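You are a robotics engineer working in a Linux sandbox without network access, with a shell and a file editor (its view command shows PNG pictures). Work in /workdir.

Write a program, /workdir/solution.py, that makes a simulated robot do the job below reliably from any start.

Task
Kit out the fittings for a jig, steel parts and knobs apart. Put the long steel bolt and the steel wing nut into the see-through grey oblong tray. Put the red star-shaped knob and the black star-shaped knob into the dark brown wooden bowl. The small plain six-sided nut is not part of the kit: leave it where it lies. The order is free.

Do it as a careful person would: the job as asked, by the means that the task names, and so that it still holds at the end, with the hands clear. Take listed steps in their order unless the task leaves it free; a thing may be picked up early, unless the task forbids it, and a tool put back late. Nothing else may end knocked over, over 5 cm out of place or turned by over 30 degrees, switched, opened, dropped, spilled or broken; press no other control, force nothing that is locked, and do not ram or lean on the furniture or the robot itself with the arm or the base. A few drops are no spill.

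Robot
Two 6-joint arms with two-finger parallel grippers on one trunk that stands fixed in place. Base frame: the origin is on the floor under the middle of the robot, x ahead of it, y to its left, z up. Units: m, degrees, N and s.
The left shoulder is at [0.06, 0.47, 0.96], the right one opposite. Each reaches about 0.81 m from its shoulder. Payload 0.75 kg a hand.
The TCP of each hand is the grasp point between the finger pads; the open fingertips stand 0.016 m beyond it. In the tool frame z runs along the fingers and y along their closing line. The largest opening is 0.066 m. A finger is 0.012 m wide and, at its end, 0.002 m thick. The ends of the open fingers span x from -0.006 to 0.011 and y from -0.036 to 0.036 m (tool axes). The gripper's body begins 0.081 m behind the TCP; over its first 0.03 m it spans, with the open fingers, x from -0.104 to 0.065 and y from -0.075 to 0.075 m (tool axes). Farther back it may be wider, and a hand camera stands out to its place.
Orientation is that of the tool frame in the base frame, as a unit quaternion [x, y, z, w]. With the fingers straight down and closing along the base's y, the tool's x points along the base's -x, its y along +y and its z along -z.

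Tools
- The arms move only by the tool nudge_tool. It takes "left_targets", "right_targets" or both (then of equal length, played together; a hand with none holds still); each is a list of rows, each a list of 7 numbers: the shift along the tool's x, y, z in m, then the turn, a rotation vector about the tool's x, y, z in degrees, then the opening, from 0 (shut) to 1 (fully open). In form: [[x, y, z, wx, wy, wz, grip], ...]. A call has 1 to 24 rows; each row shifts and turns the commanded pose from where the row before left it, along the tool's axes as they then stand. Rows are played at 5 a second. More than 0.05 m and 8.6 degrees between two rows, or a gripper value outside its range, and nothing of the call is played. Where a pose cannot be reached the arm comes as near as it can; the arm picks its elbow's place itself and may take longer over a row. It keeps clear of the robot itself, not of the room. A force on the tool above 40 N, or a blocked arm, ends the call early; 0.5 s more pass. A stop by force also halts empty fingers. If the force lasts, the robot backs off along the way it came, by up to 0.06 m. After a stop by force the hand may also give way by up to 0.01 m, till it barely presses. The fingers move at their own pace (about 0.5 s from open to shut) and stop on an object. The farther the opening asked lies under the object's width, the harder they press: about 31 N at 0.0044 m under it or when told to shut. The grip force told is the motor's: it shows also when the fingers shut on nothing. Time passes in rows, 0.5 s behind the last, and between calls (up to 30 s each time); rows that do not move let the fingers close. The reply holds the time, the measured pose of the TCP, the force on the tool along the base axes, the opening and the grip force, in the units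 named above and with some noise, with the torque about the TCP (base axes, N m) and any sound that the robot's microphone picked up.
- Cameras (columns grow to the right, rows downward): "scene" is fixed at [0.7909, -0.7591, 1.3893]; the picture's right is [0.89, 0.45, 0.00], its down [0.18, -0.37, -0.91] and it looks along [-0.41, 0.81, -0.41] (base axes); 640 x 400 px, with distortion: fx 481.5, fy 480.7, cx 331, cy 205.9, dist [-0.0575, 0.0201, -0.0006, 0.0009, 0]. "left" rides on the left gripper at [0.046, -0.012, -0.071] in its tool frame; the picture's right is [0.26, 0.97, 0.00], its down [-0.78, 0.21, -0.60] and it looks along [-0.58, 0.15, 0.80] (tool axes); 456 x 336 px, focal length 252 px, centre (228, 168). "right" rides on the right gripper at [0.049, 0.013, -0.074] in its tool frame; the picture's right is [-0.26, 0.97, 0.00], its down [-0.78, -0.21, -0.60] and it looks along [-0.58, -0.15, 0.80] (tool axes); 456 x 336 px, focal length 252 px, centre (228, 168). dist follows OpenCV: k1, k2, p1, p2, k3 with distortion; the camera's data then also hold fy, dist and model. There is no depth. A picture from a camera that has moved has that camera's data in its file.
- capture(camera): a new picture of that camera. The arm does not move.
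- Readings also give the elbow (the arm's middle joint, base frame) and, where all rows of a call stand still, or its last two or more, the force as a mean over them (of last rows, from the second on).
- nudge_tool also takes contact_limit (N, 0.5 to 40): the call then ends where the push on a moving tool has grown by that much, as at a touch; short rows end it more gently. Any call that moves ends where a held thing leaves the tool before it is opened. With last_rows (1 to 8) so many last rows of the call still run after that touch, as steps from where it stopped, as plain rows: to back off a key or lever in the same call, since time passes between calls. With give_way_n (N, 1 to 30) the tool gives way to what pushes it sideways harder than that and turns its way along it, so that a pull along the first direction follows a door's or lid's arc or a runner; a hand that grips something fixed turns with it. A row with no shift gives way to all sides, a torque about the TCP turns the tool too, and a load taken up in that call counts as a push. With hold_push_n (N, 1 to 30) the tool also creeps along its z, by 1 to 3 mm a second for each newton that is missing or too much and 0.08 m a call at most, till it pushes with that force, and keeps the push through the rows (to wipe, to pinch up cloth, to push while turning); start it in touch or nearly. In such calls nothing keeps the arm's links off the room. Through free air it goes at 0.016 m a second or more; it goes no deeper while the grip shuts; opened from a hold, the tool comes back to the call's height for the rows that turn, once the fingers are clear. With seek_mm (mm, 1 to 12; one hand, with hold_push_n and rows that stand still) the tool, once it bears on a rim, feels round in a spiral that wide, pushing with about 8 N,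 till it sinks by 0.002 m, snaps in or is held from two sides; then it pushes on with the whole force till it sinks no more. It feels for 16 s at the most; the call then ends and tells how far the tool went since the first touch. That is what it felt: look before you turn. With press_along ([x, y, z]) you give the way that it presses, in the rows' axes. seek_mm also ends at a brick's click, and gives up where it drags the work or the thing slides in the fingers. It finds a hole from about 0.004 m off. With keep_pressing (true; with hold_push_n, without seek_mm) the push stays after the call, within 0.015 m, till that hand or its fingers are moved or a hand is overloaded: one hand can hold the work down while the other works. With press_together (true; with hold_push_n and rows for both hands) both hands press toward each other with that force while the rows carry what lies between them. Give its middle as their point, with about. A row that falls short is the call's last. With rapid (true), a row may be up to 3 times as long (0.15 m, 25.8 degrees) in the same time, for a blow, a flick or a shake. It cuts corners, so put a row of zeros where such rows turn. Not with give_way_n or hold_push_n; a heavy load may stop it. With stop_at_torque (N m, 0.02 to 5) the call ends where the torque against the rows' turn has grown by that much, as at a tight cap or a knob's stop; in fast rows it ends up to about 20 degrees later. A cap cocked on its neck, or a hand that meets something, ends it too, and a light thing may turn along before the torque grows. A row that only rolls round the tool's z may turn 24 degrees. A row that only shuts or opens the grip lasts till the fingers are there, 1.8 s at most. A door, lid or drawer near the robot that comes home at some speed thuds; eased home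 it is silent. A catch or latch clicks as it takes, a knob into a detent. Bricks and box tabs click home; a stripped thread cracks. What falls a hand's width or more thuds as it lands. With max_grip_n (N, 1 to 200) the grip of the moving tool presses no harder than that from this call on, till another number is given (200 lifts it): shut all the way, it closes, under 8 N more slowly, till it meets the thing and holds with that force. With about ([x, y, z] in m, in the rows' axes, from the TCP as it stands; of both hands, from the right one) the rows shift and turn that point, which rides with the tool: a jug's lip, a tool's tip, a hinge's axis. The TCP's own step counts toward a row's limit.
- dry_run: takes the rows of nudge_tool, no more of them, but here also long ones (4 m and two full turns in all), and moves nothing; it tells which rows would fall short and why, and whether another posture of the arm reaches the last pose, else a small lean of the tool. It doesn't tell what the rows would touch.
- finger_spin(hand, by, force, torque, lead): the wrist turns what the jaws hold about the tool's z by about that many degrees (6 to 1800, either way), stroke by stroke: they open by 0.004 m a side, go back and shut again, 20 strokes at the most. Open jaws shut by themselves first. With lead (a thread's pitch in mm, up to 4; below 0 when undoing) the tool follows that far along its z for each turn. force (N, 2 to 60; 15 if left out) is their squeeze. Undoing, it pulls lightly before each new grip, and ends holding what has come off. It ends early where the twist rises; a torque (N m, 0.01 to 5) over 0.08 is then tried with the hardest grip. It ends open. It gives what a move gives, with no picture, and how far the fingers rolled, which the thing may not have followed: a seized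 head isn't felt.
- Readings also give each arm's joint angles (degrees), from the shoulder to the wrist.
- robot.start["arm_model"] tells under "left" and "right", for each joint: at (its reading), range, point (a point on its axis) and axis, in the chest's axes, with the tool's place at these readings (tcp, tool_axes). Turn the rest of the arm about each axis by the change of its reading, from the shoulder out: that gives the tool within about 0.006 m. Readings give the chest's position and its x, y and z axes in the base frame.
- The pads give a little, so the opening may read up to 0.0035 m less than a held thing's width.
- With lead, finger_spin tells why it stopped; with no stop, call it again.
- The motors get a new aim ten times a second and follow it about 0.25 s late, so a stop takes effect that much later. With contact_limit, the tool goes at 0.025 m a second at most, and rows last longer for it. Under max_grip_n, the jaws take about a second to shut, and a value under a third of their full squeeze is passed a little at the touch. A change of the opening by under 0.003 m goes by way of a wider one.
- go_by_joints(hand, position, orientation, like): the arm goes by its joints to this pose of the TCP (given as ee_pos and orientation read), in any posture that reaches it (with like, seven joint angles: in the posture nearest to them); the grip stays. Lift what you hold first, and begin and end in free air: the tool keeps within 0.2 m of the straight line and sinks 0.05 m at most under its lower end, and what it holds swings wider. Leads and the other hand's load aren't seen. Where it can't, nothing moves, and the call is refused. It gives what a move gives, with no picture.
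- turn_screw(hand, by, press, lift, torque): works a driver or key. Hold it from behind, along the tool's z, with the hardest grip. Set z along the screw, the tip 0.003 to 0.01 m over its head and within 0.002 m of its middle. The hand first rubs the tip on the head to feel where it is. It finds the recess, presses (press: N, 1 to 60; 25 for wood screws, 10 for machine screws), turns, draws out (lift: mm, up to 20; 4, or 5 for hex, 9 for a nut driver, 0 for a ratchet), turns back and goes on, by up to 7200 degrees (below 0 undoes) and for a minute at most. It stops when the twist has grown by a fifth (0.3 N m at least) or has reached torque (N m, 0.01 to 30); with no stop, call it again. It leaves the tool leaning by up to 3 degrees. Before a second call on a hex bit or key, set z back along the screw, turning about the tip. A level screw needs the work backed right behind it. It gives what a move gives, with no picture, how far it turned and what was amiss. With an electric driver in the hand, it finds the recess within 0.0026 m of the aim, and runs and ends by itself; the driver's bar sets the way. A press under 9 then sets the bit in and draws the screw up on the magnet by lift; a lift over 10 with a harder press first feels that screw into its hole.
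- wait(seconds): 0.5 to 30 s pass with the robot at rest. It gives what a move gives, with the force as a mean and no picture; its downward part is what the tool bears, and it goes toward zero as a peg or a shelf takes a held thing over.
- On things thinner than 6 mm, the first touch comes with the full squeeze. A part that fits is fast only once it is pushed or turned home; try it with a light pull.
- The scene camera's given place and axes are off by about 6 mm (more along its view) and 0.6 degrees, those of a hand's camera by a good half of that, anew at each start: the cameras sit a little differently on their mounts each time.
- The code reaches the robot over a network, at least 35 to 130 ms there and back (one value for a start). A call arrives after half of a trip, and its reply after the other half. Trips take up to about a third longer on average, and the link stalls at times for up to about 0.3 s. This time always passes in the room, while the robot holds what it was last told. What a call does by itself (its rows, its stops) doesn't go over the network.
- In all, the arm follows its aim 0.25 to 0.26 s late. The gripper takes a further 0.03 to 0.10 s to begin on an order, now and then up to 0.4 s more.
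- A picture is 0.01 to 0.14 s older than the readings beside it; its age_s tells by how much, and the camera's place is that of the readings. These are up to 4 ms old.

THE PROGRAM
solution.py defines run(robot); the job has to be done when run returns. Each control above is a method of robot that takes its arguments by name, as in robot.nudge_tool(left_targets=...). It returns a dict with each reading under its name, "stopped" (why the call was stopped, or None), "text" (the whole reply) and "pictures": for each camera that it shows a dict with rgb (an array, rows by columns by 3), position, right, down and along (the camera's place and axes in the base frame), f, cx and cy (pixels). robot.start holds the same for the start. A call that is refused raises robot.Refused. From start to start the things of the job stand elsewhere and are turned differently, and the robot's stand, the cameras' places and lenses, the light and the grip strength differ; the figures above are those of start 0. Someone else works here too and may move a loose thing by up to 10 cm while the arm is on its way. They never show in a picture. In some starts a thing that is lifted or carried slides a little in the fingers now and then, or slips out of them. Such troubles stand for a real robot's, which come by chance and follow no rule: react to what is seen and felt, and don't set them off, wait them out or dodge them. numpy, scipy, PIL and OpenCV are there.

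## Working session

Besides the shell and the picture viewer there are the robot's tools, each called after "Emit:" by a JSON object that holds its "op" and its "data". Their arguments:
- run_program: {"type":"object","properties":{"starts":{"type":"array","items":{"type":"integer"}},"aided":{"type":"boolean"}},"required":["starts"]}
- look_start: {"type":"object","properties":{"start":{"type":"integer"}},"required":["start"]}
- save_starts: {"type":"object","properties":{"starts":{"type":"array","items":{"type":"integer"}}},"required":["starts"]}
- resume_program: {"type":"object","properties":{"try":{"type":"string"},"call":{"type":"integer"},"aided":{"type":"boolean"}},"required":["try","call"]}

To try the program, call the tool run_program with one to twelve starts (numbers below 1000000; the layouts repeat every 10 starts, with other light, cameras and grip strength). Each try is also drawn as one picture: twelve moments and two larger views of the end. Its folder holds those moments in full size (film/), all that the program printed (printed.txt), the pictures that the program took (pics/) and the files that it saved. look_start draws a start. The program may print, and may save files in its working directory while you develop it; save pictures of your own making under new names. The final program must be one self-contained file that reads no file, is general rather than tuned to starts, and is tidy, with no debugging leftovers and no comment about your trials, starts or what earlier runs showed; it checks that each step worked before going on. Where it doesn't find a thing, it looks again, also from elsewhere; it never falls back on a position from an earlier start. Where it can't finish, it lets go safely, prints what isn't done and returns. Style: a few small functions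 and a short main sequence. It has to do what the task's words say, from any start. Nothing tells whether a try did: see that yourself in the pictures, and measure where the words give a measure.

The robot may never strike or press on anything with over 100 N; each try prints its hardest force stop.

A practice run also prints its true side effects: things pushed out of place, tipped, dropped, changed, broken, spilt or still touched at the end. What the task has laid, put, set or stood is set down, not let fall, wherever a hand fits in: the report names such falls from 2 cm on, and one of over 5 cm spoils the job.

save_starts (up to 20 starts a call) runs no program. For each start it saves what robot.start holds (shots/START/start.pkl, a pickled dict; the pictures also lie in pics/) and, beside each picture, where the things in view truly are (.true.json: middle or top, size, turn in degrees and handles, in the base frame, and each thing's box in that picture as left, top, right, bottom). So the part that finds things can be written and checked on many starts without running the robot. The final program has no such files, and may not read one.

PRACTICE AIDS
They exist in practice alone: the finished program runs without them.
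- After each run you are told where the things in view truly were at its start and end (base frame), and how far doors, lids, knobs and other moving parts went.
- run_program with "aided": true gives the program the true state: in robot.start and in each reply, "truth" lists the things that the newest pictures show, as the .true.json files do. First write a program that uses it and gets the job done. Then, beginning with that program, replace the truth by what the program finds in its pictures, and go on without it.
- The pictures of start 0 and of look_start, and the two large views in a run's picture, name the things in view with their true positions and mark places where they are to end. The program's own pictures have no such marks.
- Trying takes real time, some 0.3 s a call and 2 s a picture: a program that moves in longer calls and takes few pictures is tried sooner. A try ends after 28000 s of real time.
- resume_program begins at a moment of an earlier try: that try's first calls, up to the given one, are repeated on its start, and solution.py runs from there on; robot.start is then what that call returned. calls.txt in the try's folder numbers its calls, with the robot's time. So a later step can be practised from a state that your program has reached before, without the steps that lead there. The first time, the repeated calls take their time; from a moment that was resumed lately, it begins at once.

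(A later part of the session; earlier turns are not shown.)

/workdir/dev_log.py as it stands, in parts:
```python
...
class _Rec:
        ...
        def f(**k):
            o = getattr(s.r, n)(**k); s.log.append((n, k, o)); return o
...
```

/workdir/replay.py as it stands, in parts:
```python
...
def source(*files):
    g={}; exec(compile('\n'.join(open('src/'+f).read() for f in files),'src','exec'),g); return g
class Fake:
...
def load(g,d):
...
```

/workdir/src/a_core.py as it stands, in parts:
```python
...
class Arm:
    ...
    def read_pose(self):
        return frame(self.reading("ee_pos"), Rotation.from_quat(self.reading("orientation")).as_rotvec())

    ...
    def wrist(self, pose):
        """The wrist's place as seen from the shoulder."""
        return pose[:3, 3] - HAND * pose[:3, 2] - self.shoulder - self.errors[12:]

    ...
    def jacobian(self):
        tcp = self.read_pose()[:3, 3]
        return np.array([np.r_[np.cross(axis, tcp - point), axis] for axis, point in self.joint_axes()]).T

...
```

Emit:
{"op": "run_program", "data": {"starts": [7,17,2,1], "aided": true}}

```text
start 7: the program ran to its end; ended at 271 s after 190 calls; force stops 1, the hardest at 40 N; side effects: none; picture: runs/023_start7/film.png
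truly, at the start (base frame, m): bolt middle [0.455, -0.292, 0.939], turned 153.0 degrees; clear parts tray middle [0.448, -0.049, 0.947], turned 170.0 degrees; wing nut middle [0.6, -0.167, 0.94], turned 7.0 degrees; star knob middle [0.512, 0.36, 0.95], turned -39.0 degrees; turned walnut bowl middle [0.506, 0.142, 0.957], turned 94.0 degrees; star knob middle [0.745, 0.245, 0.95], turned -25.0 degrees; end chest top drawer middle [0.514, -0.38, 0.785], slid to 0.0 (shut 0.0, open 0.42)
truly, at the end (base frame, m): bolt middle [0.44, -0.085, 0.942], turned -136.0 degrees; clear parts tray middle [0.448, -0.05, 0.947], turned 170.0 degrees; wing nut middle [0.47, -0.016, 0.943], turned 54.0 degrees; star knob middle [0.517, 0.143, 0.956], turned -23.0 degrees; turned walnut bowl middle [0.506, 0.142, 0.957], turned 93.0 degrees; star knob middle [0.483, 0.137, 0.969], turned 7.0 degrees; end chest top drawer middle [0.514, -0.38, 0.785], slid to 0.0 (shut 0.0, open 0.42)
truly, parts that move: end chest top drawer slides from 0 (shut) to 420 (open) mm: 0 at the start, 0 to 0 on the way, 0 at the end; end chest second drawer slides from 0 (shut) to 420 (open) mm: 0 at the start, 0 to 0 on the way, 0 at the end; end chest third drawer slides from 0 (shut) to 420 (open) mm: 0 at the start, 0 to 0 on the way, 0 at the end
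 0.    0.01 ] 0.91/1.0 [array([ 7.,  0., 10.])]
[170 241s]   way left [0.27 0.12 1.22] gap 0.114
[171 244s]    go left err [-0.4 -5.6  2.9] turn 0.8 D 0.534 F [9.5, -15.2, 16.1] open 0.0653 
[172 246s]    go left err [-1.3 -1.4  0.5] turn 0.4 D 0.534 F [7.2, -15.8, 16.3] open 0.0653 
[173 248s]    go right err [-5.6 -2.1  8.8] turn 1.5 D 0.560 F [-15.4, -15.8, -12.1] open 0.0661 
[174 249s]    go right err [ 0.1 -1.   0.4] turn 0.3 D 0.560 F [-16.1, -17.7, -11.8] open 0.0661 
[175 249s]   follow tray [0.  0.  0.4 0. ] 0.95/0.8
[175 249s]   inside bolt 0 [ 4.43e-01 -8.20e-02  3.94e+00  2.00e-03] 0.58/1.0 [array([ 0., -0.,  0.])]
[175 249s]   way left [0.28 0.17 1.22] gap 0.143
[176 251s]    go left err [ 1.  -1.6  1.2] turn 0.4 D 0.513 F [7.6, -13.4, 15.8] open 0.0653 
[177 252s]    go right err [ 3.2  0.2 -0.4] turn 0.4 D 0.561 F [-7.0, -8.3, -1.3] open 0.0661 
[178 252s]   follow tray [ 0.  -1.9 -0.7  0. ] 0.96/0.4
[178 252s]   inside wing nut 0 [ 0.466 -0.017  0.873  0.002] 0.55/1.0 [array([-0., -0.,  0.])]
[178 252s]   way right [ 0.32 -0.07  1.2 ] gap 0.130
[179 256s]    go right err [0.1 1.7 0.9] turn 0.5 D 0.546 F [-0.3, 0.2, -8.8] open 0.0661 
[180 258s]    go left err [ 1.9 -4.   0.8] turn 1.0 D 0.578 F [-24.5, 17.0, -16.1] open 0.0653 
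[181 259s]    go left err [ 3.3 -1.3 -0.9] turn 0.2 D 0.578 F [26.6, -19.0, 14.1] open 0.0653 
[182 259s]   follow bowl [0.5 0.  0.  0. ] 0.75/0.8
[182 259s]   inside red knob 1 [0.507 0.153 3.94  0.01 ] 0.72/1.0 [array([-5.,  8., 14.])]
[182 259s]   way right [ 0.32 -0.07  1.23] gap 0.135
[183 261s]    go right err [-1.1  1.  -3. ] turn 0.2 D 0.580 F [-10.8, -16.5, -19.7] open 0.0661 
[184 262s]    go left err [0.2 0.5 0.3] turn 0.5 D 0.565 F [22.5, -18.0, 11.2] open 0.0653 
[185 262s]   follow bowl [-0.5 -0.5  0.   0. ] 0.80/1.0
[185 262s]   inside black knob 0 [0.485 0.132 0.    0.01 ] 0.89/1.0 [array([ 2., -1.,  0.])]
[186 266s]    go right err [-2.3 -2.9 11.4] turn 0.6 D 0.475 F [10.8, 6.8, 10.3] open 0.0661 
[187 267s]    go right err [ 1.  -0.4  4. ] turn 0.7 D 0.475 F [3.9, 2.3, 9.1] open 0.0661 
[188 268s]    go right err [ 1.4  1.1 -3. ] turn 0.4 D 0.475 F [-1.4, -1.8, 0.9] open 0.0661 
[189 270s]    go left err [-1.7  0.   5.5] turn 0.8 D 0.474 F [12.4, -8.5, 9.0] open 0.0653 
[190 271s]    go left err [ 3.5  0.7 -3.1] turn 0.6 D 0.474 F [0.5, -1.4, 7.9] open 0.0653 
The bolt is in the tray.
The wing nut is in the tray.
The red knob is in the bowl.
The black knob is in the bowl.
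peak MB 501 cpu 38.373224

start 17: the program ran to its end; ended at 322 s after 237 calls; force stops 1, the hardest at 40 N; side effects: none; picture: runs/023_start17/film.png
truly, at the start (base frame, m): bolt middle [0.455, -0.292, 0.939], turned 153.0 degrees; clear parts tray middle [0.448, -0.049, 0.947], turned 170.0 degrees; wing nut middle [0.6, -0.167, 0.94], turned 7.0 degrees; star knob middle [0.512, 0.36, 0.95], turned -39.0 degrees; turned walnut bowl middle [0.506, 0.142, 0.957], turned 94.0 degrees; star knob middle [0.745, 0.245, 0.95], turned -25.0 degrees; end chest top drawer middle [0.514, -0.38, 0.785], slid to 0.0 (shut 0.0, open 0.42)
truly, at the end (base frame, m): bolt middle [0.439, -0.081, 0.942], turned -135.0 degrees; clear parts tray middle [0.448, -0.049, 0.947], turned 170.0 degrees; wing nut middle [0.477, -0.012, 0.943], turned 4.0 degrees; star knob middle [0.511, 0.127, 0.956], turned -36.0 degrees; turned walnut bowl middle [0.506, 0.142, 0.957], turned 94.0 degrees; star knob middle [0.514, 0.164, 0.964], turned -114.0 degrees; end chest top drawer middle [0.514, -0.38, 0.785], slid to 0.0 (shut 0.0, open 0.42)
truly, parts that move: end chest top drawer slides from 0 (shut) to 420 (open) mm: 0 at the start, 0 to 0 on the way, 0 at the end; end chest second drawer slides from 0 (shut) to 420 (open) mm: 0 at the start, 0 to 0 on the way, 0 at the end; end chest third drawer slides from 0 (shut) to 420 (open) mm: 0 at the start, 0 to 0 on the way, 0 at the end
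2 1.22] gap 0.085
[217 295s]    go left err [-6.8 -1.  -0.5] turn 1.1 D 0.529 F [8.1, -13.6, 15.0] open 0.066 
[218 296s]    go left err [-2.7 -1.2 -9.1] turn 1.5 D 0.529 F [-8.8, 11.3, -15.0] open 0.066 
[219 297s]    go left err [ 1.5 -0.7  1. ] turn 0.3 D 0.529 F [-0.7, -1.0, -7.4] open 0.066 
[220 299s]    go right err [-2.8 -1.1 -2.1] turn 1.2 D 0.564 F [-14.6, -15.3, -11.7] open 0.0659 
[221 300s]    go right err [ 1.7  1.3 -0.2] turn 0.5 D 0.564 F [1.6, 1.2, -1.8] open 0.0659 
[222 300s]   follow tray [0.6 2.6 0.4 0. ] 0.96/0.8
[222 300s]   inside bolt 0 [ 4.40e-01 -7.80e-02  3.94e+00  2.00e-03] 0.55/1.0 [array([0., 0., 0.])]
[222 300s]   way left [0.29 0.17 1.22] gap 0.142
[223 302s]    go left err [2.1 1.8 2.9] turn 0.8 D 0.512 F [7.3, -13.0, 15.4] open 0.066 
[224 303s]    go left err [ 1.7 -2.4 -5.8] turn 1.2 D 0.512 F [-1.2, 4.1, -2.4] open 0.066 
[225 305s]    go right err [1.7 1.9 0.1] turn 0.5 D 0.570 F [-14.1, -17.4, -7.6] open 0.0659 
[226 305s]   follow tray [-0.6 -2.6 -0.7  0. ] 0.96/0.3
[226 305s]   inside wing nut 0 [ 0.474 -0.014  0.124  0.002] 0.62/1.0 [array([ 0., -0.,  0.])]
[226 305s]   way right [ 0.32 -0.08  1.21] gap 0.136
[227 308s]    go right err [0.4 1.  4.5] turn 0.9 D 0.539 F [8.1, 10.2, 6.2] open 0.0659 
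[228 309s]    go right err [-2.3  0.2  2.8] turn 0.3 D 0.539 F [4.2, 8.8, 4.9] open 0.0659 
[229 311s]    go left err [ 2.8 -3.9 -2.4] turn 0.9 D 0.579 F [-24.0, 17.6, -14.8] open 0.066 
[230 312s]    go left err [ 2.7 -1.1 -2. ] turn 0.2 D 0.579 F [25.9, -19.5, 14.2] open 0.066 
[231 312s]   follow bowl [ 0.  -0.5  0.   0. ] 0.77/0.8
[231 312s]   inside red knob 0 [0.502 0.126 0.    0.01 ] 0.78/1.0 [array([-3., -5.,  0.])]
[231 312s]   way right [ 0.33 -0.06  1.21] gap 0.141
[232 314s]    go right err [ 1.   2.2 -3.9] turn 0.5 D 0.557 F [-9.2, -16.6, -16.0] open 0.0659 
[233 315s]    go left err [-1.4 -1.3 -0.1] turn 0.2 D 0.571 F [24.5, -18.4, 12.1] open 0.066 
[234 315s]   follow bowl [-0.5  0.9  0.   0. ] 0.78/0.8
[234 315s]   inside black knob 0 [0.512 0.158 0.    0.01 ] 0.86/1.0 [array([-1.,  0.,  0.])]
[235 319s]    go right err [-1.1 -3.1 12.4] turn 0.7 D 0.476 F [11.2, 7.2, 9.3] open 0.0659 
[236 320s]    go right err [ 0.8 -0.2 -0.4] turn 0.4 D 0.476 F [11.4, 5.2, 10.6] open 0.0659 
[237 322s]    go left err [-2.8 -0.6  7. ] turn 0.5 D 0.474 F [10.7, -8.6, 8.9] open 0.066 
The bolt is in the tray.
The wing nut is in the tray.
The red knob is in the bowl.
The black knob is in the bowl.
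peak MB 543 cpu 46.806357

start 2: the program ran to its end; ended at 358 s after 252 calls; force stops 11, the hardest at 40 N; side effects: none; picture: runs/023_start2/film.png
truly, at the start (base frame, m): bolt middle [0.69, -0.302, 0.939], turned -125.0 degrees; clear parts tray middle [0.507, -0.135, 0.947], turned 134.0 degrees; wing nut middle [0.762, -0.178, 0.94], turned 154.0 degrees; star knob middle [0.557, 0.244, 0.95], turned -26.0 degrees; turned walnut bowl middle [0.695, 0.103, 0.957], turned -14.0 degrees; star knob middle [0.793, 0.255, 0.95], turned 40.0 degrees
truly, at the end (base frame, m): bolt middle [0.533, -0.112, 0.942], turned -144.0 degrees; clear parts tray middle [0.506, -0.136, 0.947], turned 134.0 degrees; wing nut middle [0.793, -0.155, 0.94], turned -157.0 degrees; star knob middle [0.688, 0.101, 0.956], turned -47.0 degrees; turned walnut bowl middle [0.695, 0.103, 0.957], turned -14.0 degrees; star knob middle [0.717, 0.119, 0.968], turned -3.0 degrees
truly, parts that move: end chest top drawer slides from 0 (shut) to 420 (open) mm: 0 at the start, 0 to 0 on the way, 0 at the end; end chest second drawer slides from 0 (shut) to 420 (open) mm: 0 at the start, 0 to 0 on the way, 0 at the end
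  cand bolt 0 [0.789 0.099 0.362 0.   ] 0.37/0.2
[236 314s]  want askew 66
[236 314s]  want askew 66
[236 314s]  want askew 66
[236 314s]  want askew 66
wing nut: neither hand can get at it
[236 314s]   way left [0.52 0.03 1.1 ] gap 0.183
[237 314s]   cand wing nut 0 [ 0.794 -0.174  0.425  0.   ] 0.84/1.0
[237 314s]   cand bolt 0 [0.787 0.097 0.324 0.   ] 0.35/0.3
[237 314s]  want askew 66
[237 314s]  want askew 66
[237 314s]  want askew 66
[237 314s]  want askew 66
wing nut: neither hand can get at it
[237 314s]   way left [0.52 0.03 1.1 ] gap 0.183
[238 314s]   cand wing nut 0 [ 0.794 -0.174  0.449  0.   ] 0.85/1.0
[238 314s]   cand bolt 0 [0.787 0.1   3.803 0.   ] 0.33/0.2
[238 314s]  want askew 66
[238 314s]  want askew 66
[238 314s]  want askew 66
[238 314s]  want askew 66
wing nut: neither hand can get at it
[238 314s]   way right [ 0.45 -0.09  1.18] gap 0.058
[239 340s]    go right err [3.9 7.  5.1] turn 0.7 D 0.553 F [-2.9, -2.5, -11.3] open 0.066 
[240 340s]    go right err [ 0.5  1.9 -1.1] turn 0.4 D 0.553 F [15.1, 18.5, 14.3] open 0.066 
[241 342s]    go left err [ 6.4 -0.7 -8.5] turn 1.1 D 0.563 F [-21.2, 11.0, -6.7] open 0.0661 
[242 344s]    go left err [ 0.3  0.7 -0.8] turn 0.3 D 0.563 F [23.7, -14.0, 5.8] open 0.0661 
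[243 344s]   follow bowl [-1.4  0.9  0.   0. ] 0.77/1.0
[243 344s]   inside red knob 0 [0.686 0.091 0.    0.01 ] 0.86/0.5 [array([-4., -1.,  0.])]
[243 344s]   way right [ 0.49 -0.08  1.18] gap 0.142
[244 346s]    go right err [ 0.2 -1.5 -2.8] turn 0.6 D 0.581 F [-18.9, -17.9, -17.0] open 0.066 
[245 346s]    go right err [1.3 0.7 0.3] turn 0.1 D 0.581 F [-17.2, -17.9, -15.4] open 0.066 
[246 348s]    go left err [ 0.1 -2.2  3.4] turn 0.5 D 0.574 F [-21.6, 11.6, -4.9] open 0.0661 
[247 348s]   follow bowl [ 1.8 -0.9  0.   0. ] 0.80/0.9
[247 348s]   inside black knob 0 [0.739 0.094 0.    0.01 ] 0.72/1.0 [array([0., 1., 0.])]
[248 351s]    go right err [-6.4 -0.1 12.7] turn 1.5 D 0.474 F [8.6, 6.1, 5.8] open 0.066 
[249 352s]    go right err [ 3.9  3.5 -3.9] turn 0.8 D 0.474 F [0.9, 0.4, 6.8] open 0.066 
[250 353s]    go right err [-2.3 -0.2  4.1] turn 0.9 D 0.474 F [11.8, 5.5, 8.0] open 0.066 
[251 357s]    go left err [ 0.4 -1.4  4.2] turn 3.4 D 0.480 F [9.8, -6.8, 8.1] open 0.0661 
[252 358s]    go left err [1.3 1.1 0.4] turn 0.3 D 0.480 F [3.1, 0.0, 7.0] open 0.0661 
The bolt is in the tray.
NOT DONE: the wing nut was not seen in the tray.
The red knob is in the bowl.
The black knob is in the bowl.
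peak MB 557 cpu 60.488124

start 1: the program ran to its end; ended at 305 s after 222 calls; force stops 0; side effects: none; picture: runs/023_start1/film.png
truly, at the start (base frame, m): bolt middle [0.56, -0.307, 0.939], turned 88.0 degrees; clear parts tray middle [0.456, -0.003, 0.947], turned -98.0 degrees; wing nut middle [0.61, -0.059, 0.94], turned 32.0 degrees; star knob middle [0.462, 0.32, 0.95], turned -86.0 degrees; turned walnut bowl middle [0.448, 0.198, 0.957], turned -85.0 degrees; star knob middle [0.633, 0.319, 0.95], turned 127.0 degrees; end chest top drawer middle [0.514, -0.48, 0.785], slid to 0.0 (shut 0.0, open 0.42)
truly, at the end (base frame, m): bolt middle [0.423, 0.016, 0.942], turned 73.0 degrees; clear parts tray middle [0.456, -0.003, 0.947], turned -98.0 degrees; star knob middle [0.46, 0.19, 0.956], turned -136.0 degrees; turned walnut bowl middle [0.448, 0.198, 0.957], turned -85.0 degrees; star knob middle [0.423, 0.2, 0.964], turned 171.0 degrees; end chest top drawer middle [0.514, -0.48, 0.785], slid to 0.0 (shut 0.0, open 0.42)
truly, parts that move: end chest top drawer slides from 0 (shut) to 420 (open) mm: 0 at the start, 0 to 0 on the way, 0 at the end; end chest second drawer slides from 0 (shut) to 420 (open) mm: 0 at the start, 0 to 0 on the way, 0 at the end; end chest third drawer slides from 0 (shut) to 420 (open) mm: 0 at the start, 0 to 0 on the way, 0 at the end
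    0.01 ] 0.89/1.0 [array([16.,  9., 10.])]
[202 277s]   way right [ 0.25 -0.18  1.22] gap 0.144
[203 280s]    go right err [ 2.7 -0.5 11.2] turn 1.3 D 0.496 F [5.7, 10.8, 11.1] open 0.0658 
[204 281s]    go right err [ 2.  -0.8  0.4] turn 0.7 D 0.496 F [7.3, 9.2, 12.4] open 0.0658 
[205 282s]    go right err [ 1.   4.1 -1.3] turn 0.2 D 0.496 F [-4.3, -9.8, -11.9] open 0.0658 
[206 284s]    go left err [ 0.8  0.4 -1.2] turn 0.3 D 0.570 F [-13.9, 18.5, -9.4] open 0.066 
[207 284s]   follow tray [0.  2.6 1.4 0. ] 0.95/0.9
[207 284s]   inside bolt 0 [0.42  0.011 1.296 0.002] 0.44/1.0 [array([-1.,  3.,  0.])]
[207 284s]   way right [ 0.29 -0.18  1.22] gap 0.116
[208 286s]    go right err [-0.2  4.8 -1.2] turn 0.6 D 0.513 F [-5.2, -4.9, -5.1] open 0.0658 
[209 287s]    go left err [ 0.6 -4.1 -1.1] turn 0.3 D 0.577 F [-17.5, 19.3, -10.4] open 0.066 
[210 287s]   follow tray [-2.6  0.  -3.6  0. ] 0.95/0.5
[210 287s]   inside wing nut 0 [4.780e-01 7.000e-03 2.643e+00 2.000e-03] 0.64/1.0 [array([-1.,  2.,  0.])]
[210 287s]   way right [ 0.29 -0.04  1.21] gap 0.044
[211 290s]    go right err [ 3.5 -1.1  0.1] turn 0.8 D 0.553 F [-8.6, -14.9, -11.8] open 0.0658 
[212 291s]    go right err [-1.  -1.2  1.2] turn 0.1 D 0.553 F [9.9, 16.9, 13.2] open 0.0658 
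[213 293s]    go left err [1.4 4.3 1.5] turn 0.5 D 0.574 F [15.8, -12.6, 6.0] open 0.066 
[214 294s]    go left err [-0.  -1.5 -2.1] turn 0.3 D 0.574 F [-17.4, 14.5, -9.7] open 0.066 
[215 294s]   follow bowl [ 1.4 -0.9  0.   0. ] 0.81/0.7
[215 294s]   inside red knob 1 [0.46  0.192 3.143 0.01 ] 0.73/1.0 [array([ 1.,  2., 14.])]
[215 294s]   way right [ 0.28 -0.04  1.21] gap 0.164
[216 296s]    go right err [-0.4 -1.1  0.6] turn 0.4 D 0.551 F [9.8, 17.0, 13.6] open 0.0658 
[217 297s]    go left err [ 2.3 -1.6  3. ] turn 0.4 D 0.553 F [19.6, -13.5, 11.1] open 0.066 
[218 297s]   follow bowl [-0.9  0.   0.   0. ] 0.84/0.9
[218 297s]   inside black knob 0 [0.432 0.199 0.    0.01 ] 0.90/1.0 [array([-2., -1.,  0.])]
[219 301s]    go right err [ 4.3 -7.4 -0. ] turn 1.1 D 0.474 F [10.6, 7.0, 7.4] open 0.0658 
[220 302s]    go right err [ 0.2  1.2 -0.6] turn 0.3 D 0.474 F [-8.6, -5.6, -11.2] open 0.0658 
[221 304s]    go left err [-2.9  3.9  2.6] turn 1.9 D 0.477 F [11.2, -7.5, 8.0] open 0.066 
[222 305s]    go left err [ 4.1 -1.  -5.1] turn 1.0 D 0.477 F [-10.0, 5.9, -11.5] open 0.066 
The bolt is in the tray.
The wing nut is in the tray.
The red knob is in the bowl.
The black knob is in the bowl.
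peak MB 528 cpu 43.044768
```

```bash
cd /workdir && for s in 7 17 2 1; do echo "== $s"; grep -E "^[a-z ]+: |stop|grasp wing|gripped wing|release" runs/023_start$s/printed.txt | grep -v "neither" | sed 's/(the readings.*//; s/; the commanded.*//' | cut -c1-230; done
```

```text
== 7
[49 75s]  release cost 5.9 tilt 12 load [-0.006 -0.035  0.012] bottom 0.004 D 0.540 back 0.000 wide 0.003
[68 100s]  grasp wing nut right margin 3 tilt 48 heading -36 yaw 9 open 0.066 D 0.583
[85 124s]  gripped wing nut 0.0135 25.0 at [9.8 1.1 8.9]
[85 124s]  release cost 7.4 tilt 40 load [0.018 0.033 0.013] bottom 0.004 D 0.510 back 0.000 wide -0.002
[119 168s]  release cost 33.0 tilt 52 load [0.022 0.    0.034] bottom 0.010 D 0.437 back 0.000 wide -0.004
[149 209s]  release cost 26.4 tilt 68 load [-0.027 -0.012  0.045] bottom 0.028 D 0.484 back 0.000 wide 0.001
[152 218s]    go left err [-0.1 -0.7  0. ] turn 0.4 D 0.586 F [-25.4, 9.1, -9.8] open 0.0067 stopped in row 2 (left hand): the force on the tool passed its limit at 40 N 
== 17
[49 72s]  release cost 5.9 tilt 12 load [-0.006 -0.035  0.012] bottom 0.004 D 0.539 back 0.000 wide 0.003
[64 92s]  grasp wing nut right margin 3 tilt 32 heading 69 yaw 9 open 0.066 D 0.559
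[81 114s]  gripped wing nut 0.0018 32.5 at [ 4.4 -0.1 12.4]
wing nut: the grip missed it
[92 128s]  grasp wing nut right margin 3 tilt 48 heading 0 yaw 69 open 0.066 D 0.519
[107 145s]  gripped wing nut 0.0021 32.2 at [ 9.3 -1.4  8.6]
wing nut: the grip missed it
[116 158s]  grasp wing nut right margin 3 tilt 52 heading 44 yaw 183 open 0.066 D 0.507
[131 175s]  gripped wing nut 0.0112 33.5 at [10.   0.3  6.4]
[131 175s]  release cost 8.5 tilt 40 load [0.018 0.033 0.014] bottom 0.004 D 0.537 back 0.000 wide -0.004
[167 221s]  release cost 33.0 tilt 52 load [ 0.01  -0.02   0.034] bottom 0.010 D 0.423 back 0.000 wide -0.004
[196 261s]  release cost 26.5 tilt 68 load [0.002 0.022 0.045] bottom 0.027 D 0.488 back 0.000 wide 0.001
[198 268s]    go left err [0.9 1.3 1.4] turn 0.4 D 0.585 F [-12.2, 4.6, -5.8] open 0.005 stopped in row 2 (left hand): the force on the tool passed its limit at 40 N 
== 2
[49 73s]  release cost 6.1 tilt 36 load [0.026 0.025 0.012] bottom 0.004 D 0.497 back 0.000 wide 0.000
[69 98s]  grasp wing nut right margin 3 tilt 60 heading 36 yaw 154 open 0.066 D 0.596
[84 114s]  gripped wing nut 0.0018 30.7 at [10.8  0.8  3.5]
wing nut: the grip missed it
[93 127s]  grasp wing nut right margin 3 tilt 60 heading 22 yaw 37 open 0.066 D 0.604
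[111 148s]    go right err [ 3.3  1.  15.6] turn 2.2 D 0.604 F [-16.0, -7.7, 5.3] open 0.0661 stopped in row 2 (right hand): the force on the tool passed its limit at 40 N 
[112 148s]    go right err [ 0.4  0.  61.5] turn 4.7 D 0.604 F [-20.4, -8.9, 2.9] open 0.0661 stopped in row 2 (right hand): the force on the tool passed its limit at 40 N 
[113 154s]    go right err [ 1.3 -0.7 12.2] turn 1.4 D 0.604 F [17.2, 7.3, 1.6] open 0.0661 stopped in row 24 (right hand): the force on the tool passed its limit at 40 N 
wing nut: the right arm was stopped: stopped in row 24 (right hand): the force on the tool passed its limit at 40 N 
[115 157s]    go right err [ 19.8   8.6 -41.7] turn 0.2 D 0.585 F [-34.8, -15.1, -5.0] open 0.0661 stopped in row 6 (right hand): the force on the tool passed its limit at 40 N 
[116 158s]    go right err [ 15.9   7.  -54.8] turn 1.8 D 0.585 F [-33.3, -14.7, -4.1] open 0.0661 stopped in row 5 (right hand): the force on the tool passed its limit at 40 N 
[117 161s]    go right err [ 12.9   5.9 -62.2] turn 3.1 D 0.585 F [-26.3, -12.4, -3.2] open 0.0661 stopped in row 9 (right hand): the force on the tool passed its limit at 40 N 
wing nut: the right arm was stopped: stopped in row 9 (right hand): the force on the tool passed its limit at 40 N 
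[119 163s]    go right err [ 15.4   6.  -65.6] turn 1.6 D 0.585 F [-33.8, -14.1, -3.5] open 0.0661 stopped in row 4 (right hand): the force on the tool passed its limit at 40 N 
[120 166s]    go right err [  8.9   3.3 -51.5] turn 2.4 D 0.585 F [-32.3, -15.2, -4.2] open 0.0661 stopped in row 11 (right hand): the force on the tool passed its limit at 40 N 
[123 175s]  grasp wing nut right margin 3 tilt 60 heading 22 yaw 34 open 0.066 D 0.604
[136 188s]  gripped wing nut 0.0018 31.0 at [ 5.1 -0.1 12.1]
wing nut: the grip missed it
[138 190s]    go right err [ 20.4   9.6 -72.5] turn 1.8 D 0.586 F [-33.4, -15.6, -2.4] open 0.0198 stopped in row 5 (right hand): the force on the tool passed its limit at 40 N 
[139 192s]    go right err [ 17.6   8.5 -74.2] turn 2.9 D 0.586 F [-34.4, -14.3, -4.0] open 0.0198 stopped in row 7 (right hand): the force on the tool passed its limit at 40 N 
[140 194s]    go right err [ 16.    7.8 -79.6] turn 3.7 D 0.586 F [-26.7, -10.7, -3.2] open 0.0198 stopped in row 7 (right hand): the force on the tool passed its limit at 40 N 
wing nut: the right arm was stopped: stopped in row 7 (right hand): the force on the tool passed its limit at 40 N 
[167 233s]  release cost 29.9 tilt 64 load [-0.013  0.018  0.042] bottom 0.024 D 0.558 back 0.000 wide 0.001
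[198 270s]  release cost 34.3 tilt 72 load [0.013 0.026 0.048] bottom 0.034 D 0.583 back 0.009 wide -0.003
== 1
[48 74s]  release cost 6.1 tilt 20 load [-0.036  0.005  0.012] bottom 0.004 D 0.561 back 0.000 wide 0.004
[71 104s]  grasp wing nut right margin 3 tilt 60 heading 87 yaw 33 open 0.066 D 0.598
[90 125s]  gripped wing nut 0.0 28.8 at [14.6  7.8 -3.5]
wing nut: the grip missed it
[99 138s]  grasp wing nut right margin 3 tilt 38 heading 1 yaw 87 open 0.066 D 0.595
[117 159s]  gripped wing nut 0.0355 32.9 at [ 6.9 -0.2 11.8]
[117 159s]  release cost 6.9 tilt 32 load [0.019 0.01  0.013] bottom 0.004 D 0.558 back 0.000 wide 0.004
[151 203s]  release cost 35.3 tilt 56 load [ 0.021 -0.008  0.039] bottom 0.016 D 0.403 back 0.000 wide -0.001
[184 248s]  release cost 36.3 tilt 56 load [-0.029 -0.004  0.045] bottom 0.023 D 0.370 back 0.000 wide -0.001
```

```bash
cd /workdir && cat > r8.py <<'E'
from replay import *
g=source('a_core.py','b_calib.py'); g['DEBUG']=lambda t:0
d,side,a,b=sys.argv[1:5]
L=pickle.load(open(f'runs/{d}/log.pkl','rb')); arm=g['Arm'](Fake(L[0][2]),side)
for i,(n,k,o) in enumerate(L):
    if not int(a)<=i<=int(b) or side+'_targets' not in k: continue
    arm.reply=o; J=arm.jacobian(); w=np.r_[o[side+'_wrist_force'],o[side+'_moment']]
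    p=arm.read_pose(); q=np.delete(o[side+'_joint angles'],2)
    print(i,len(k[side+'_targets']),'D %.3f z %.3f'%(np.linalg.norm(arm.wrist(p)),p[2,3]),'q',q,'|F| %.0f'%np.linalg.norm(w[:3]),'tau',J.T@w,'smin %.3f'%np.linalg.svd(J)[1][-1],(o['stopped'] or '')[:18], 'backed' if 'back' in (o['stopped'] or '') else '')
E
python3 r8.py 023_start2 right 72 143; python3 - <<'E'
import pickle
L=pickle.load(open('/workdir/runs/023_start2/log.pkl','rb'))
print(L[115][2]['text']); print(L[112][2]['text'])
E
```

```text
72 3 D 0.571 z 1.067 q [38.3 28.  50.2 -0.4 84.8  2.4] |F| 17 tau [ 0.29  1.13  3.95  0.19  3.36 -0.01] smin 0.080  
73 9 D 0.569 z 1.044 q [ 16.3  37.8  51.4  25.5  42.7 -31.5] |F| 22 tau [ 1.75  0.73  4.29 -0.21  3.78 -0.09] smin 0.080  
74 2 D 0.570 z 1.033 q [ 16.8  38.9  50.8  22.9  42.7 -29.4] |F| 29 tau [ 1.42  2.62  6.44 -0.31  4.53  0.03] smin 0.079  
75 3 D 0.560 z 0.998 q [ 16.8  39.8  56.2  26.   36.6 -33.3] |F| 10 tau [ 0.26 -4.35 -3.85  0.36 -1.28 -0.09] smin 0.086  
78 5 D 0.575 z 0.970 q [ 17.6  48.7  48.   31.4  31.4 -37.5] |F| 29 tau [ 2.91  0.4   4.66 -0.18  4.03 -0.08] smin 0.068  
80 4 D 0.589 z 0.958 q [ 18.4  55.7  38.5  31.1  30.8 -36.1] |F| 26 tau [ 1.76 -0.78  2.75 -0.14  3.1  -0.14] smin 0.051  
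82 3 D 0.594 z 0.952 q [ 18.8  59.1  33.8  30.9  30.4 -35.4] |F| 33 tau [3.35 0.26 3.6  0.17 3.69 0.07] smin 0.042  
84 3 D 0.595 z 0.952 q [ 18.8  59.9  32.6  31.8  30.5 -35.9] |F| 23 tau [-2.72 -3.37 -4.24  0.07 -2.85 -0.05] smin 0.040  
85 3 D 0.595 z 0.952 q [ 18.8  59.9  32.7  31.3  30.4 -35.6] |F| 2 tau [-0.14 -1.46 -1.14  0.21 -0.59  0.08] smin 0.040  
86 11 D 0.587 z 1.032 q [ 18.9  48.   40.1  27.9  34.7 -31.1] |F| 29 tau [-2.9   1.67 -2.81 -0.11 -3.65  0.07] smin 0.056  
87 3 D 0.586 z 1.030 q [ 18.9  47.9  40.3  27.7  34.9 -30.9] |F| 33 tau [-3.19  1.08 -3.42 -0.28 -3.59 -0.09] smin 0.057  
90 6 D 0.568 z 1.086 q [24.6 28.6 51.8 -2.2 62.2  3.7] |F| 25 tau [-0.01 -0.42 -5.25  0.05 -4.96  0.04] smin 0.083  
91 3 D 0.567 z 1.070 q [24.1 29.6 52.7 -1.  61.7  2.8] |F| 23 tau [ 0.18  2.64  5.88  0.04  4.11 -0.02] smin 0.085  
92 2 D 0.569 z 1.080 q [24.2 29.6 51.3 -1.2 62.2  2.8] |F| 14 tau [-0.05  4.86  4.86  0.15  2.24  0.07] smin 0.082  
97 3 D 0.570 z 1.084 q [24.2 29.4 50.9 -1.2 62.3  2.8] |F| 5 tau [ 0.1   2.59  1.99  0.07  0.59 -0.01] smin 0.082  
98 5 D 0.582 z 1.026 q [23.5 43.3 43.9 -0.9 42.2  2.2] |F| 32 tau [-0.05  2.4   6.43 -0.03  5.06 -0.01] smin 0.068  
99 3 D 0.576 z 1.033 q [23.4 40.9 47.4 -0.2 39.9  1.3] |F| 31 tau [ 0.01 -0.28 -5.1  -0.11 -4.15 -0.08] smin 0.075  
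100 3 D 0.562 z 0.995 q [23.4 40.7 55.3 -0.1 32.   1.4] |F| 33 tau [ 0.79  0.39 -5.37  0.09 -3.81 -0.02] smin 0.091  
103 7 D 0.586 z 0.981 q [23.6 51.8 40.8 -1.9 28.8  3.2] |F| 29 tau [-1.13  1.03  4.28 -0.09  3.13  0.03] smin 0.062  
104 3 D 0.583 z 0.967 q [23.6 51.5 43.2 -0.1 28.4  1.4] |F| 38 tau [ 0.67 -0.42 -5.35 -0.01 -3.96 -0.1 ] smin 0.067  
105 2 D 0.584 z 0.978 q [23.6 51.3 42.  -0.9 28.5  2. ] |F| 22 tau [-0.27  4.2   5.24  0.03  2.86  0.04] smin 0.065  
107 4 D 0.596 z 0.967 q [23.5 58.4 32.5 -0.5 27.8  1.6] |F| 36 tau [ 0.42  1.07  4.45 -0.05  3.86 -0.09] smin 0.045  
108 2 D 0.596 z 0.964 q [23.5 58.9 31.7 -1.2 28.3  2.6] |F| 26 tau [-0.21 -0.48  2.33  0.07  2.34  0.09] smin 0.043  
110 3 D 0.606 z 0.978 q [23.5 68.4 11.6 -0.5 36.5  1.7] |F| 12 tau [-0.17 -8.19 -4.68 -0.04 -1.23 -0.  ] smin 0.001  
111 2 D 0.605 z 0.969 q [23.5 66.4 17.8 -0.6 31.5  1.7] |F| 19 tau [-0.6  -4.91 -2.16 -0.01 -0.04  0.1 ] smin 0.014 stopped in row 2 ( 
112 5 D 0.605 z 1.015 q [23.5 63.6 16.  -0.5 33.7  1.6] |F| 22 tau [-0.04 -3.65 -1.01 -0.05  1.05 -0.04] smin 0.010 stopped in row 2 ( 
113 24 D 0.604 z 0.965 q [23.5 65.1 20.6 -0.7 31.   2. ] |F| 19 tau [-0.08 -0.7  -1.57 -0.07 -1.52 -0.06] smin 0.020 stopped in row 24  
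114 3 D 0.604 z 0.962 q [23.5 65.1 21.1 -0.7 30.8  2. ] |F| 20 tau [ 0.19 -0.34 -1.47  0.02 -1.55 -0.02] smin 0.021  
115 11 D 0.596 z 0.995 q [23.5 56.5 32.1 -0.7 27.8  2.1] |F| 38 tau [-0.03  2.04  5.03  0.    3.81  0.01] smin 0.044 stopped in row 6 ( 
116 13 D 0.594 z 0.982 q [23.5 56.1 34.2 -0.7 28.1  2. ] |F| 37 tau [-0.18  1.94  5.07  0.02  3.79  0.03] smin 0.049 stopped in row 5 ( 
117 24 D 0.592 z 0.974 q [23.5 55.8 35.3 -0.7 28.5  2. ] |F| 29 tau [-0.68  1.64  4.21 -0.16  3.08 -0.08] smin 0.051 stopped in row 9 ( 
118 3 D 0.593 z 0.974 q [23.5 55.9 35.3 -0.7 28.6  2. ] |F| 6 tau [-0.13  0.07  0.86 -0.11  0.85 -0.08] smin 0.051  
119 7 D 0.589 z 0.971 q [23.5 54.3 38.1 -0.6 29.   2. ] |F| 37 tau [ 0.33  1.86  5.52 -0.05  4.02 -0.07] smin 0.057 stopped in row 4 ( 
120 18 D 0.587 z 0.985 q [23.5 51.8 39.7 -0.7 30.5  2. ] |F| 36 tau [-0.87  1.82  5.62 -0.11  4.09  0.01] smin 0.060 stopped in row 11  
121 23 D 0.585 z 1.008 q [23.5 48.8 41.4 -0.7 31.5  2. ] |F| 17 tau [-0.36  3.11 -0.43 -0.05 -1.55 -0.01] smin 0.063  
122 14 D 0.586 z 1.037 q [23.6 46.7 40.7 -1.8 32.3  3.3] |F| 21 tau [-0.36  2.84 -0.99  0.01 -1.7   0.05] smin 0.062  
123 3 D 0.586 z 1.037 q [23.6 46.7 40.7 -1.8 32.3  3.4] |F| 20 tau [-0.51  2.62 -0.99 -0.01 -1.65  0.04] smin 0.062  
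124 3 D 0.586 z 1.038 q [23.6 46.6 40.7 -1.8 32.3  3.4] |F| 20 tau [-0.27  2.55 -0.94  0.05 -1.58  0.08] smin 0.062  
125 3 D 0.575 z 1.039 q [23.6 40.1 48.2 -0.3 39.   2. ] |F| 32 tau [-0.52 -0.54 -5.65 -0.14 -4.82 -0.01] smin 0.077  
126 3 D 0.564 z 1.006 q [23.6 40.3 54.  -0.5 33.   1.9] |F| 26 tau [ 0.83 -1.55 -5.38  0.09 -3.42 -0.04] smin 0.088  
127 2 D 0.562 z 0.999 q [23.5 40.6 55.1 -0.5 31.7  1.6] |F| 10 tau [ 0.36 -4.47 -3.91 -0.05 -1.47 -0.07] smin 0.091  
130 6 D 0.583 z 0.967 q [23.4 51.7 42.9 -0.8 28.3  2.2] |F| 26 tau [-0.06  0.66  4.15  0.08  3.38  0.06] smin 0.067  
132 3 D 0.594 z 0.961 q [23.5 58.1 33.5 -1.3 27.8  2.5] |F| 40 tau [-0.48  2.32  5.53 -0.08  4.09 -0.02] smin 0.047  
134 3 D 0.602 z 0.953 q [23.6 64.  24.1 -0.6 30.5  1.8] |F| 24 tau [ 0.21 -1.22  1.38 -0.02  2.34 -0.03] smin 0.027  
136 3 D 0.602 z 0.953 q [23.7 64.2 24.  -0.8 29.7  2. ] |F| 3 tau [-0.46 -2.78 -1.84 -0.06 -0.85 -0.01] smin 0.027  
137 3 D 0.602 z 0.953 q [23.8 64.3 23.9 -0.8 29.7  2.1] |F| 22 tau [ 0.56 -4.04 -3.95  0.09 -2.44  0.03] smin 0.027  
138 11 D 0.596 z 0.964 q [23.7 58.6 32.  -0.6 29.2  1.5] |F| 37 tau [-0.67  1.34  4.54 -0.12  3.71 -0.04] smin 0.044 stopped in row 5 ( 
139 20 D 0.595 z 0.962 q [23.7 58.2 32.4 -0.6 30.3  1.5] |F| 37 tau [ 0.54  2.49  5.35  0.02  4.04 -0.06] smin 0.045 stopped in row 7 ( 
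140 24 D 0.594 z 0.956 q [23.7 57.9 33.5 -0.6 30.1  1.6] |F| 29 tau [0.67 2.14 4.36 0.1  3.19 0.01] smin 0.047 stopped in row 7 ( 
141 3 D 0.594 z 0.957 q [23.7 58.  33.5 -0.6 30.1  1.6] |F| 26 tau [-0.19  2.11  4.   -0.06  2.84 -0.03] smin 0.047  
142 8 D 0.585 z 1.013 q [23.8 47.8 41.2 -0.8 34.4  1.7] |F| 36 tau [-0.17 -0.15 -5.17 -0.   -4.7   0.04] smin 0.063  
143 4 D 0.587 z 1.039 q [23.8 46.4 39.7 -0.7 35.6  1.7] |F| 28 tau [ 0.48  1.09 -2.97  0.05 -2.89 -0.01] smin 0.060  
time: 156.8
left_ee_pos: [0.3422, 0.068, 1.1975]
left_orientation: [0.445, 0.868, -0.074, 0.207]
left_wrist_force: [-4.4, 7.3, -8.5]
left_moment: [-0.28, -0.17, -0.05]
left_opening: 0.0659
left_grasp_force: 0.1
left_joint angles: [56.6, 17.4, 0.0, 42.7, -4.2, 94.9, 1.1]
left_elbow: [0.1414, 0.3477, 1.2285]
right_ee_pos: [0.7592, -0.1675, 0.9948]
right_orientation: [-0.161, 0.834, 0.111, 0.515]
right_wrist_force: [-34.8, -15.1, -5.0]
right_moment: [0.17, -0.4, 0.0]
right_opening: 0.0661
right_grasp_force: 0.1
right_joint angles: [23.5, 56.5, 0.0, 32.1, -0.7, 27.8, 2.1]
right_elbow: [0.3206, -0.3572, 1.0784]
right joints allow a turn about the tool's z of: [170.0, -170.0]
chest position: [-0.0002, 0.0, 0.9597]
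chest axes: [[1.0, 0.0, 0.0], [0.0, 1.0, 0.0], [0.0, 0.0, 1.0]]
stops so far: 4, the hardest at 40 N
stopped in row 6 (right hand): the force on the tool passed its limit at 40 N (the readings are from after the stop); the commanded pose is now the measured one
time: 148.3
left_ee_pos: [0.3424, 0.0677, 1.1962]
left_orientation: [0.445, 0.868, -0.074, 0.206]
left_wrist_force: [-8.6, 11.5, -12.9]
left_moment: [-0.32, -0.2, -0.06]
left_opening: 0.0659
left_grasp_force: 0.0
left_joint angles: [56.6, 17.4, 0.0, 43.0, -4.2, 94.7, 1.1]
left_elbow: [0.1408, 0.3491, 1.2288]
right_ee_pos: [0.77, -0.1623, 1.0149]
right_orientation: [-0.16, 0.82, 0.116, 0.538]
right_wrist_force: [-20.4, -8.9, 2.9]
right_moment: [0.03, -0.18, 0.0]
right_opening: 0.0661
right_grasp_force: 0.0
right_joint angles: [23.5, 63.6, 0.0, 16.0, -0.5, 33.7, 1.6]
right_elbow: [0.3283, -0.3515, 1.0406]
right joints allow a turn about the tool's z of: [170.0, -170.0]
chest position: [-0.0002, 0.0, 0.9597]
chest axes: [[1.0, 0.0, 0.0], [0.0, 1.0, 0.0], [0.0, 0.0, 1.0]]
stops so far: 2, the hardest at 40 N
stopped in row 2 (right hand): the force on the tool passed its limit at 40 N (the readings are from after the stop); the commanded pose is now the measured one
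```

```bash
cd /workdir && cat > r9.py <<'E'
from replay import *
g=source('a_core.py','b_calib.py'); g['DEBUG']=lambda t:0
res={}
for d in sorted(glob.glob('runs/0[012]*_start*')):
    if d[5:8]<'008': continue
    try: L=pickle.load(open(d+'/log.pkl','rb'))
    except Exception: continue
    if not L[0][2]: continue
    for side in('right','left'):
        arm=g['Arm'](Fake(L[0][2]),side); T=[]; M=[]
        for i,(n,k,o) in enumerate(L):
            if side+'_targets' not in k: continue
            arm.reply=o; J=arm.jacobian(); w=np.r_[o[side+'_wrist_force'],o[side+'_moment']]; D=np.linalg.norm(arm.wrist(arm.read_pose()))
            t=J.T@w
            if D<.575 and abs(o[side+'_joint angles'][4])<20: T.append(abs(2*t[2]-t[1]-t[4]))
            M.append((np.linalg.norm(w[:3]),D,bool(o['stopped'])))
        M=np.array(M); res.setdefault((int(d.split('start')[1]),side),[]).append('%.1f(F%.0f D%.3f s%d)'%(np.percentile(T,90),M[:,0].max(),M[:,1].max(),M[:,2].sum()))
for k in sorted(res,key=lambda k:-float(res[k][0][:3])): print(k,*res[k])
E
python3 r9.py
```

```text
(36, 'left') 7.1(F36 D0.586 s0)
(6, 'right') 7.1(F38 D0.589 s0)
(44, 'right') 7.1(F33 D0.585 s0)
(14, 'right') 7.1(F35 D0.589 s0)
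(26, 'right') 7.0(F35 D0.589 s0)
(4, 'right') 7.0(F39 D0.591 s0)
(22, 'right') 6.9(F38 D0.590 s0) 6.8(F37 D0.592 s0)
(26, 'left') 6.9(F38 D0.586 s0)
(43, 'right') 6.9(F38 D0.591 s0)
(52, 'right') 6.9(F38 D0.590 s0) 6.4(F37 D0.591 s0)
(7, 'left') 6.9(F36 D0.590 s0) 6.9(F36 D0.587 s1)
(27, 'left') 6.8(F35 D0.589 s0)
(36, 'right') 6.8(F39 D0.590 s0)
(6, 'left') 6.8(F37 D0.590 s0)
(47, 'left') 6.8(F34 D0.589 s0)
(32, 'right') 6.8(F38 D0.592 s0) 6.9(F36 D0.591 s0)
(13, 'right') 6.8(F38 D0.592 s0)
(28, 'left') 6.7(F35 D0.585 s0)
(33, 'right') 6.7(F36 D0.590 s0)
(37, 'left') 6.7(F36 D0.585 s0)
(3, 'right') 6.7(F39 D0.589 s0) 7.1(F38 D0.589 s0)
(2, 'right') 6.7(F37 D0.592 s0) 6.5(F35 D0.592 s0) 6.5(F40 D0.606 s11)
(8, 'left') 6.7(F37 D0.589 s0) 6.7(F35 D0.587 s0)
(12, 'right') 6.7(F36 D0.593 s0)
(42, 'right') 6.7(F38 D0.590 s1)
(17, 'left') 6.7(F35 D0.588 s1)
(35, 'left') 6.6(F35 D0.587 s0)
(43, 'left') 6.6(F40 D0.591 s0)
(44, 'left') 6.6(F37 D0.591 s0)
(5, 'left') 6.6(F34 D0.586 s0) 6.5(F34 D0.589 s0)
(48, 'left') 6.6(F35 D0.589 s0)
(50, 'right') 6.6(F37 D0.591 s0)
(13, 'left') 6.6(F35 D0.590 s0)
(14, 'left') 6.6(F37 D0.589 s0)
(15, 'left') 6.6(F34 D0.586 s0)
(9, 'left') 6.6(F34 D0.588 s0)
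(25, 'left') 6.5(F36 D0.589 s0)
(30, 'right') 6.5(F36 D0.591 s0)
(33, 'left') 6.5(F34 D0.590 s0)
(37, 'right') 6.5(F32 D0.588 s0)
(3, 'left') 6.5(F35 D0.590 s0) 6.7(F33 D0.588 s0)
(4, 'left') 6.5(F32 D0.583 s0)
(38, 'left') 6.5(F35 D0.586 s0)
(45, 'right') 6.5(F35 D0.587 s0)
(29, 'left') 6.4(F37 D0.588 s0)
(35, 'right') 6.4(F34 D0.587 s0)
(45, 'left') 6.4(F34 D0.588 s0)
(5, 'right') 6.4(F35 D0.589 s0) 6.6(F34 D0.588 s0)
(10, 'right') 6.4(F35 D0.591 s0)
(15, 'right') 6.4(F35 D0.591 s0)
(27, 'right') 6.3(F33 D0.588 s0)
(25, 'right') 6.3(F33 D0.586 s0)
(39, 'left') 6.3(F37 D0.587 s0)
(40, 'right') 6.3(F36 D0.592 s0)
(1, 'left') 6.3(F34 D0.588 s0) 5.9(F36 D0.590 s0)
(50, 'left') 6.3(F37 D0.592 s0)
(11, 'left') 6.3(F31 D0.587 s0)
(0, 'right') 6.3(F36 D0.588 s0)
(7, 'right') 6.3(F35 D0.600 s3) 6.4(F35 D0.590 s0)
(38, 'right') 6.2(F30 D0.583 s0)
(39, 'right') 6.2(F35 D0.589 s0)
(40, 'left') 6.2(F31 D0.593 s0)
(9, 'right') 6.2(F35 D0.594 s0)
(17, 'right') 6.2(F30 D0.590 s0)
(30, 'left') 6.1(F37 D0.595 s0)
(31, 'left') 6.1(F32 D0.591 s0)
(47, 'right') 6.1(F36 D0.590 s0)
(41, 'left') 6.1(F33 D0.589 s0)
(8, 'right') 6.1(F30 D0.585 s0) 5.9(F31 D0.586 s0)
(10, 'left') 6.1(F35 D0.590 s0)
(0, 'left') 6.1(F30 D0.594 s0)
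(29, 'right') 6.0(F33 D0.589 s0)
(31, 'right') 6.0(F33 D0.590 s0)
(28, 'right') 5.9(F30 D0.586 s0)
(48, 'right') 5.9(F30 D0.585 s0)
(52, 'left') 5.9(F35 D0.589 s0) 5.6(F33 D0.591 s0)
(41, 'right') 5.8(F32 D0.588 s1)
(1, 'right') 5.8(F35 D0.589 s0) 5.8(F33 D0.600 s0)
(42, 'left') 5.8(F35 D0.591 s0)
(11, 'right') 5.8(F32 D0.586 s0)
(22, 'left') 5.7(F32 D0.586 s0) 5.5(F35 D0.590 s0)
(2, 'left') 5.7(F32 D0.587 s0) 5.6(F36 D0.595 s0) 5.8(F35 D0.594 s0)
(32, 'left') 5.7(F32 D0.590 s0) 5.9(F35 D0.595 s0)
(12, 'left') 5.6(F35 D0.591 s0)
```

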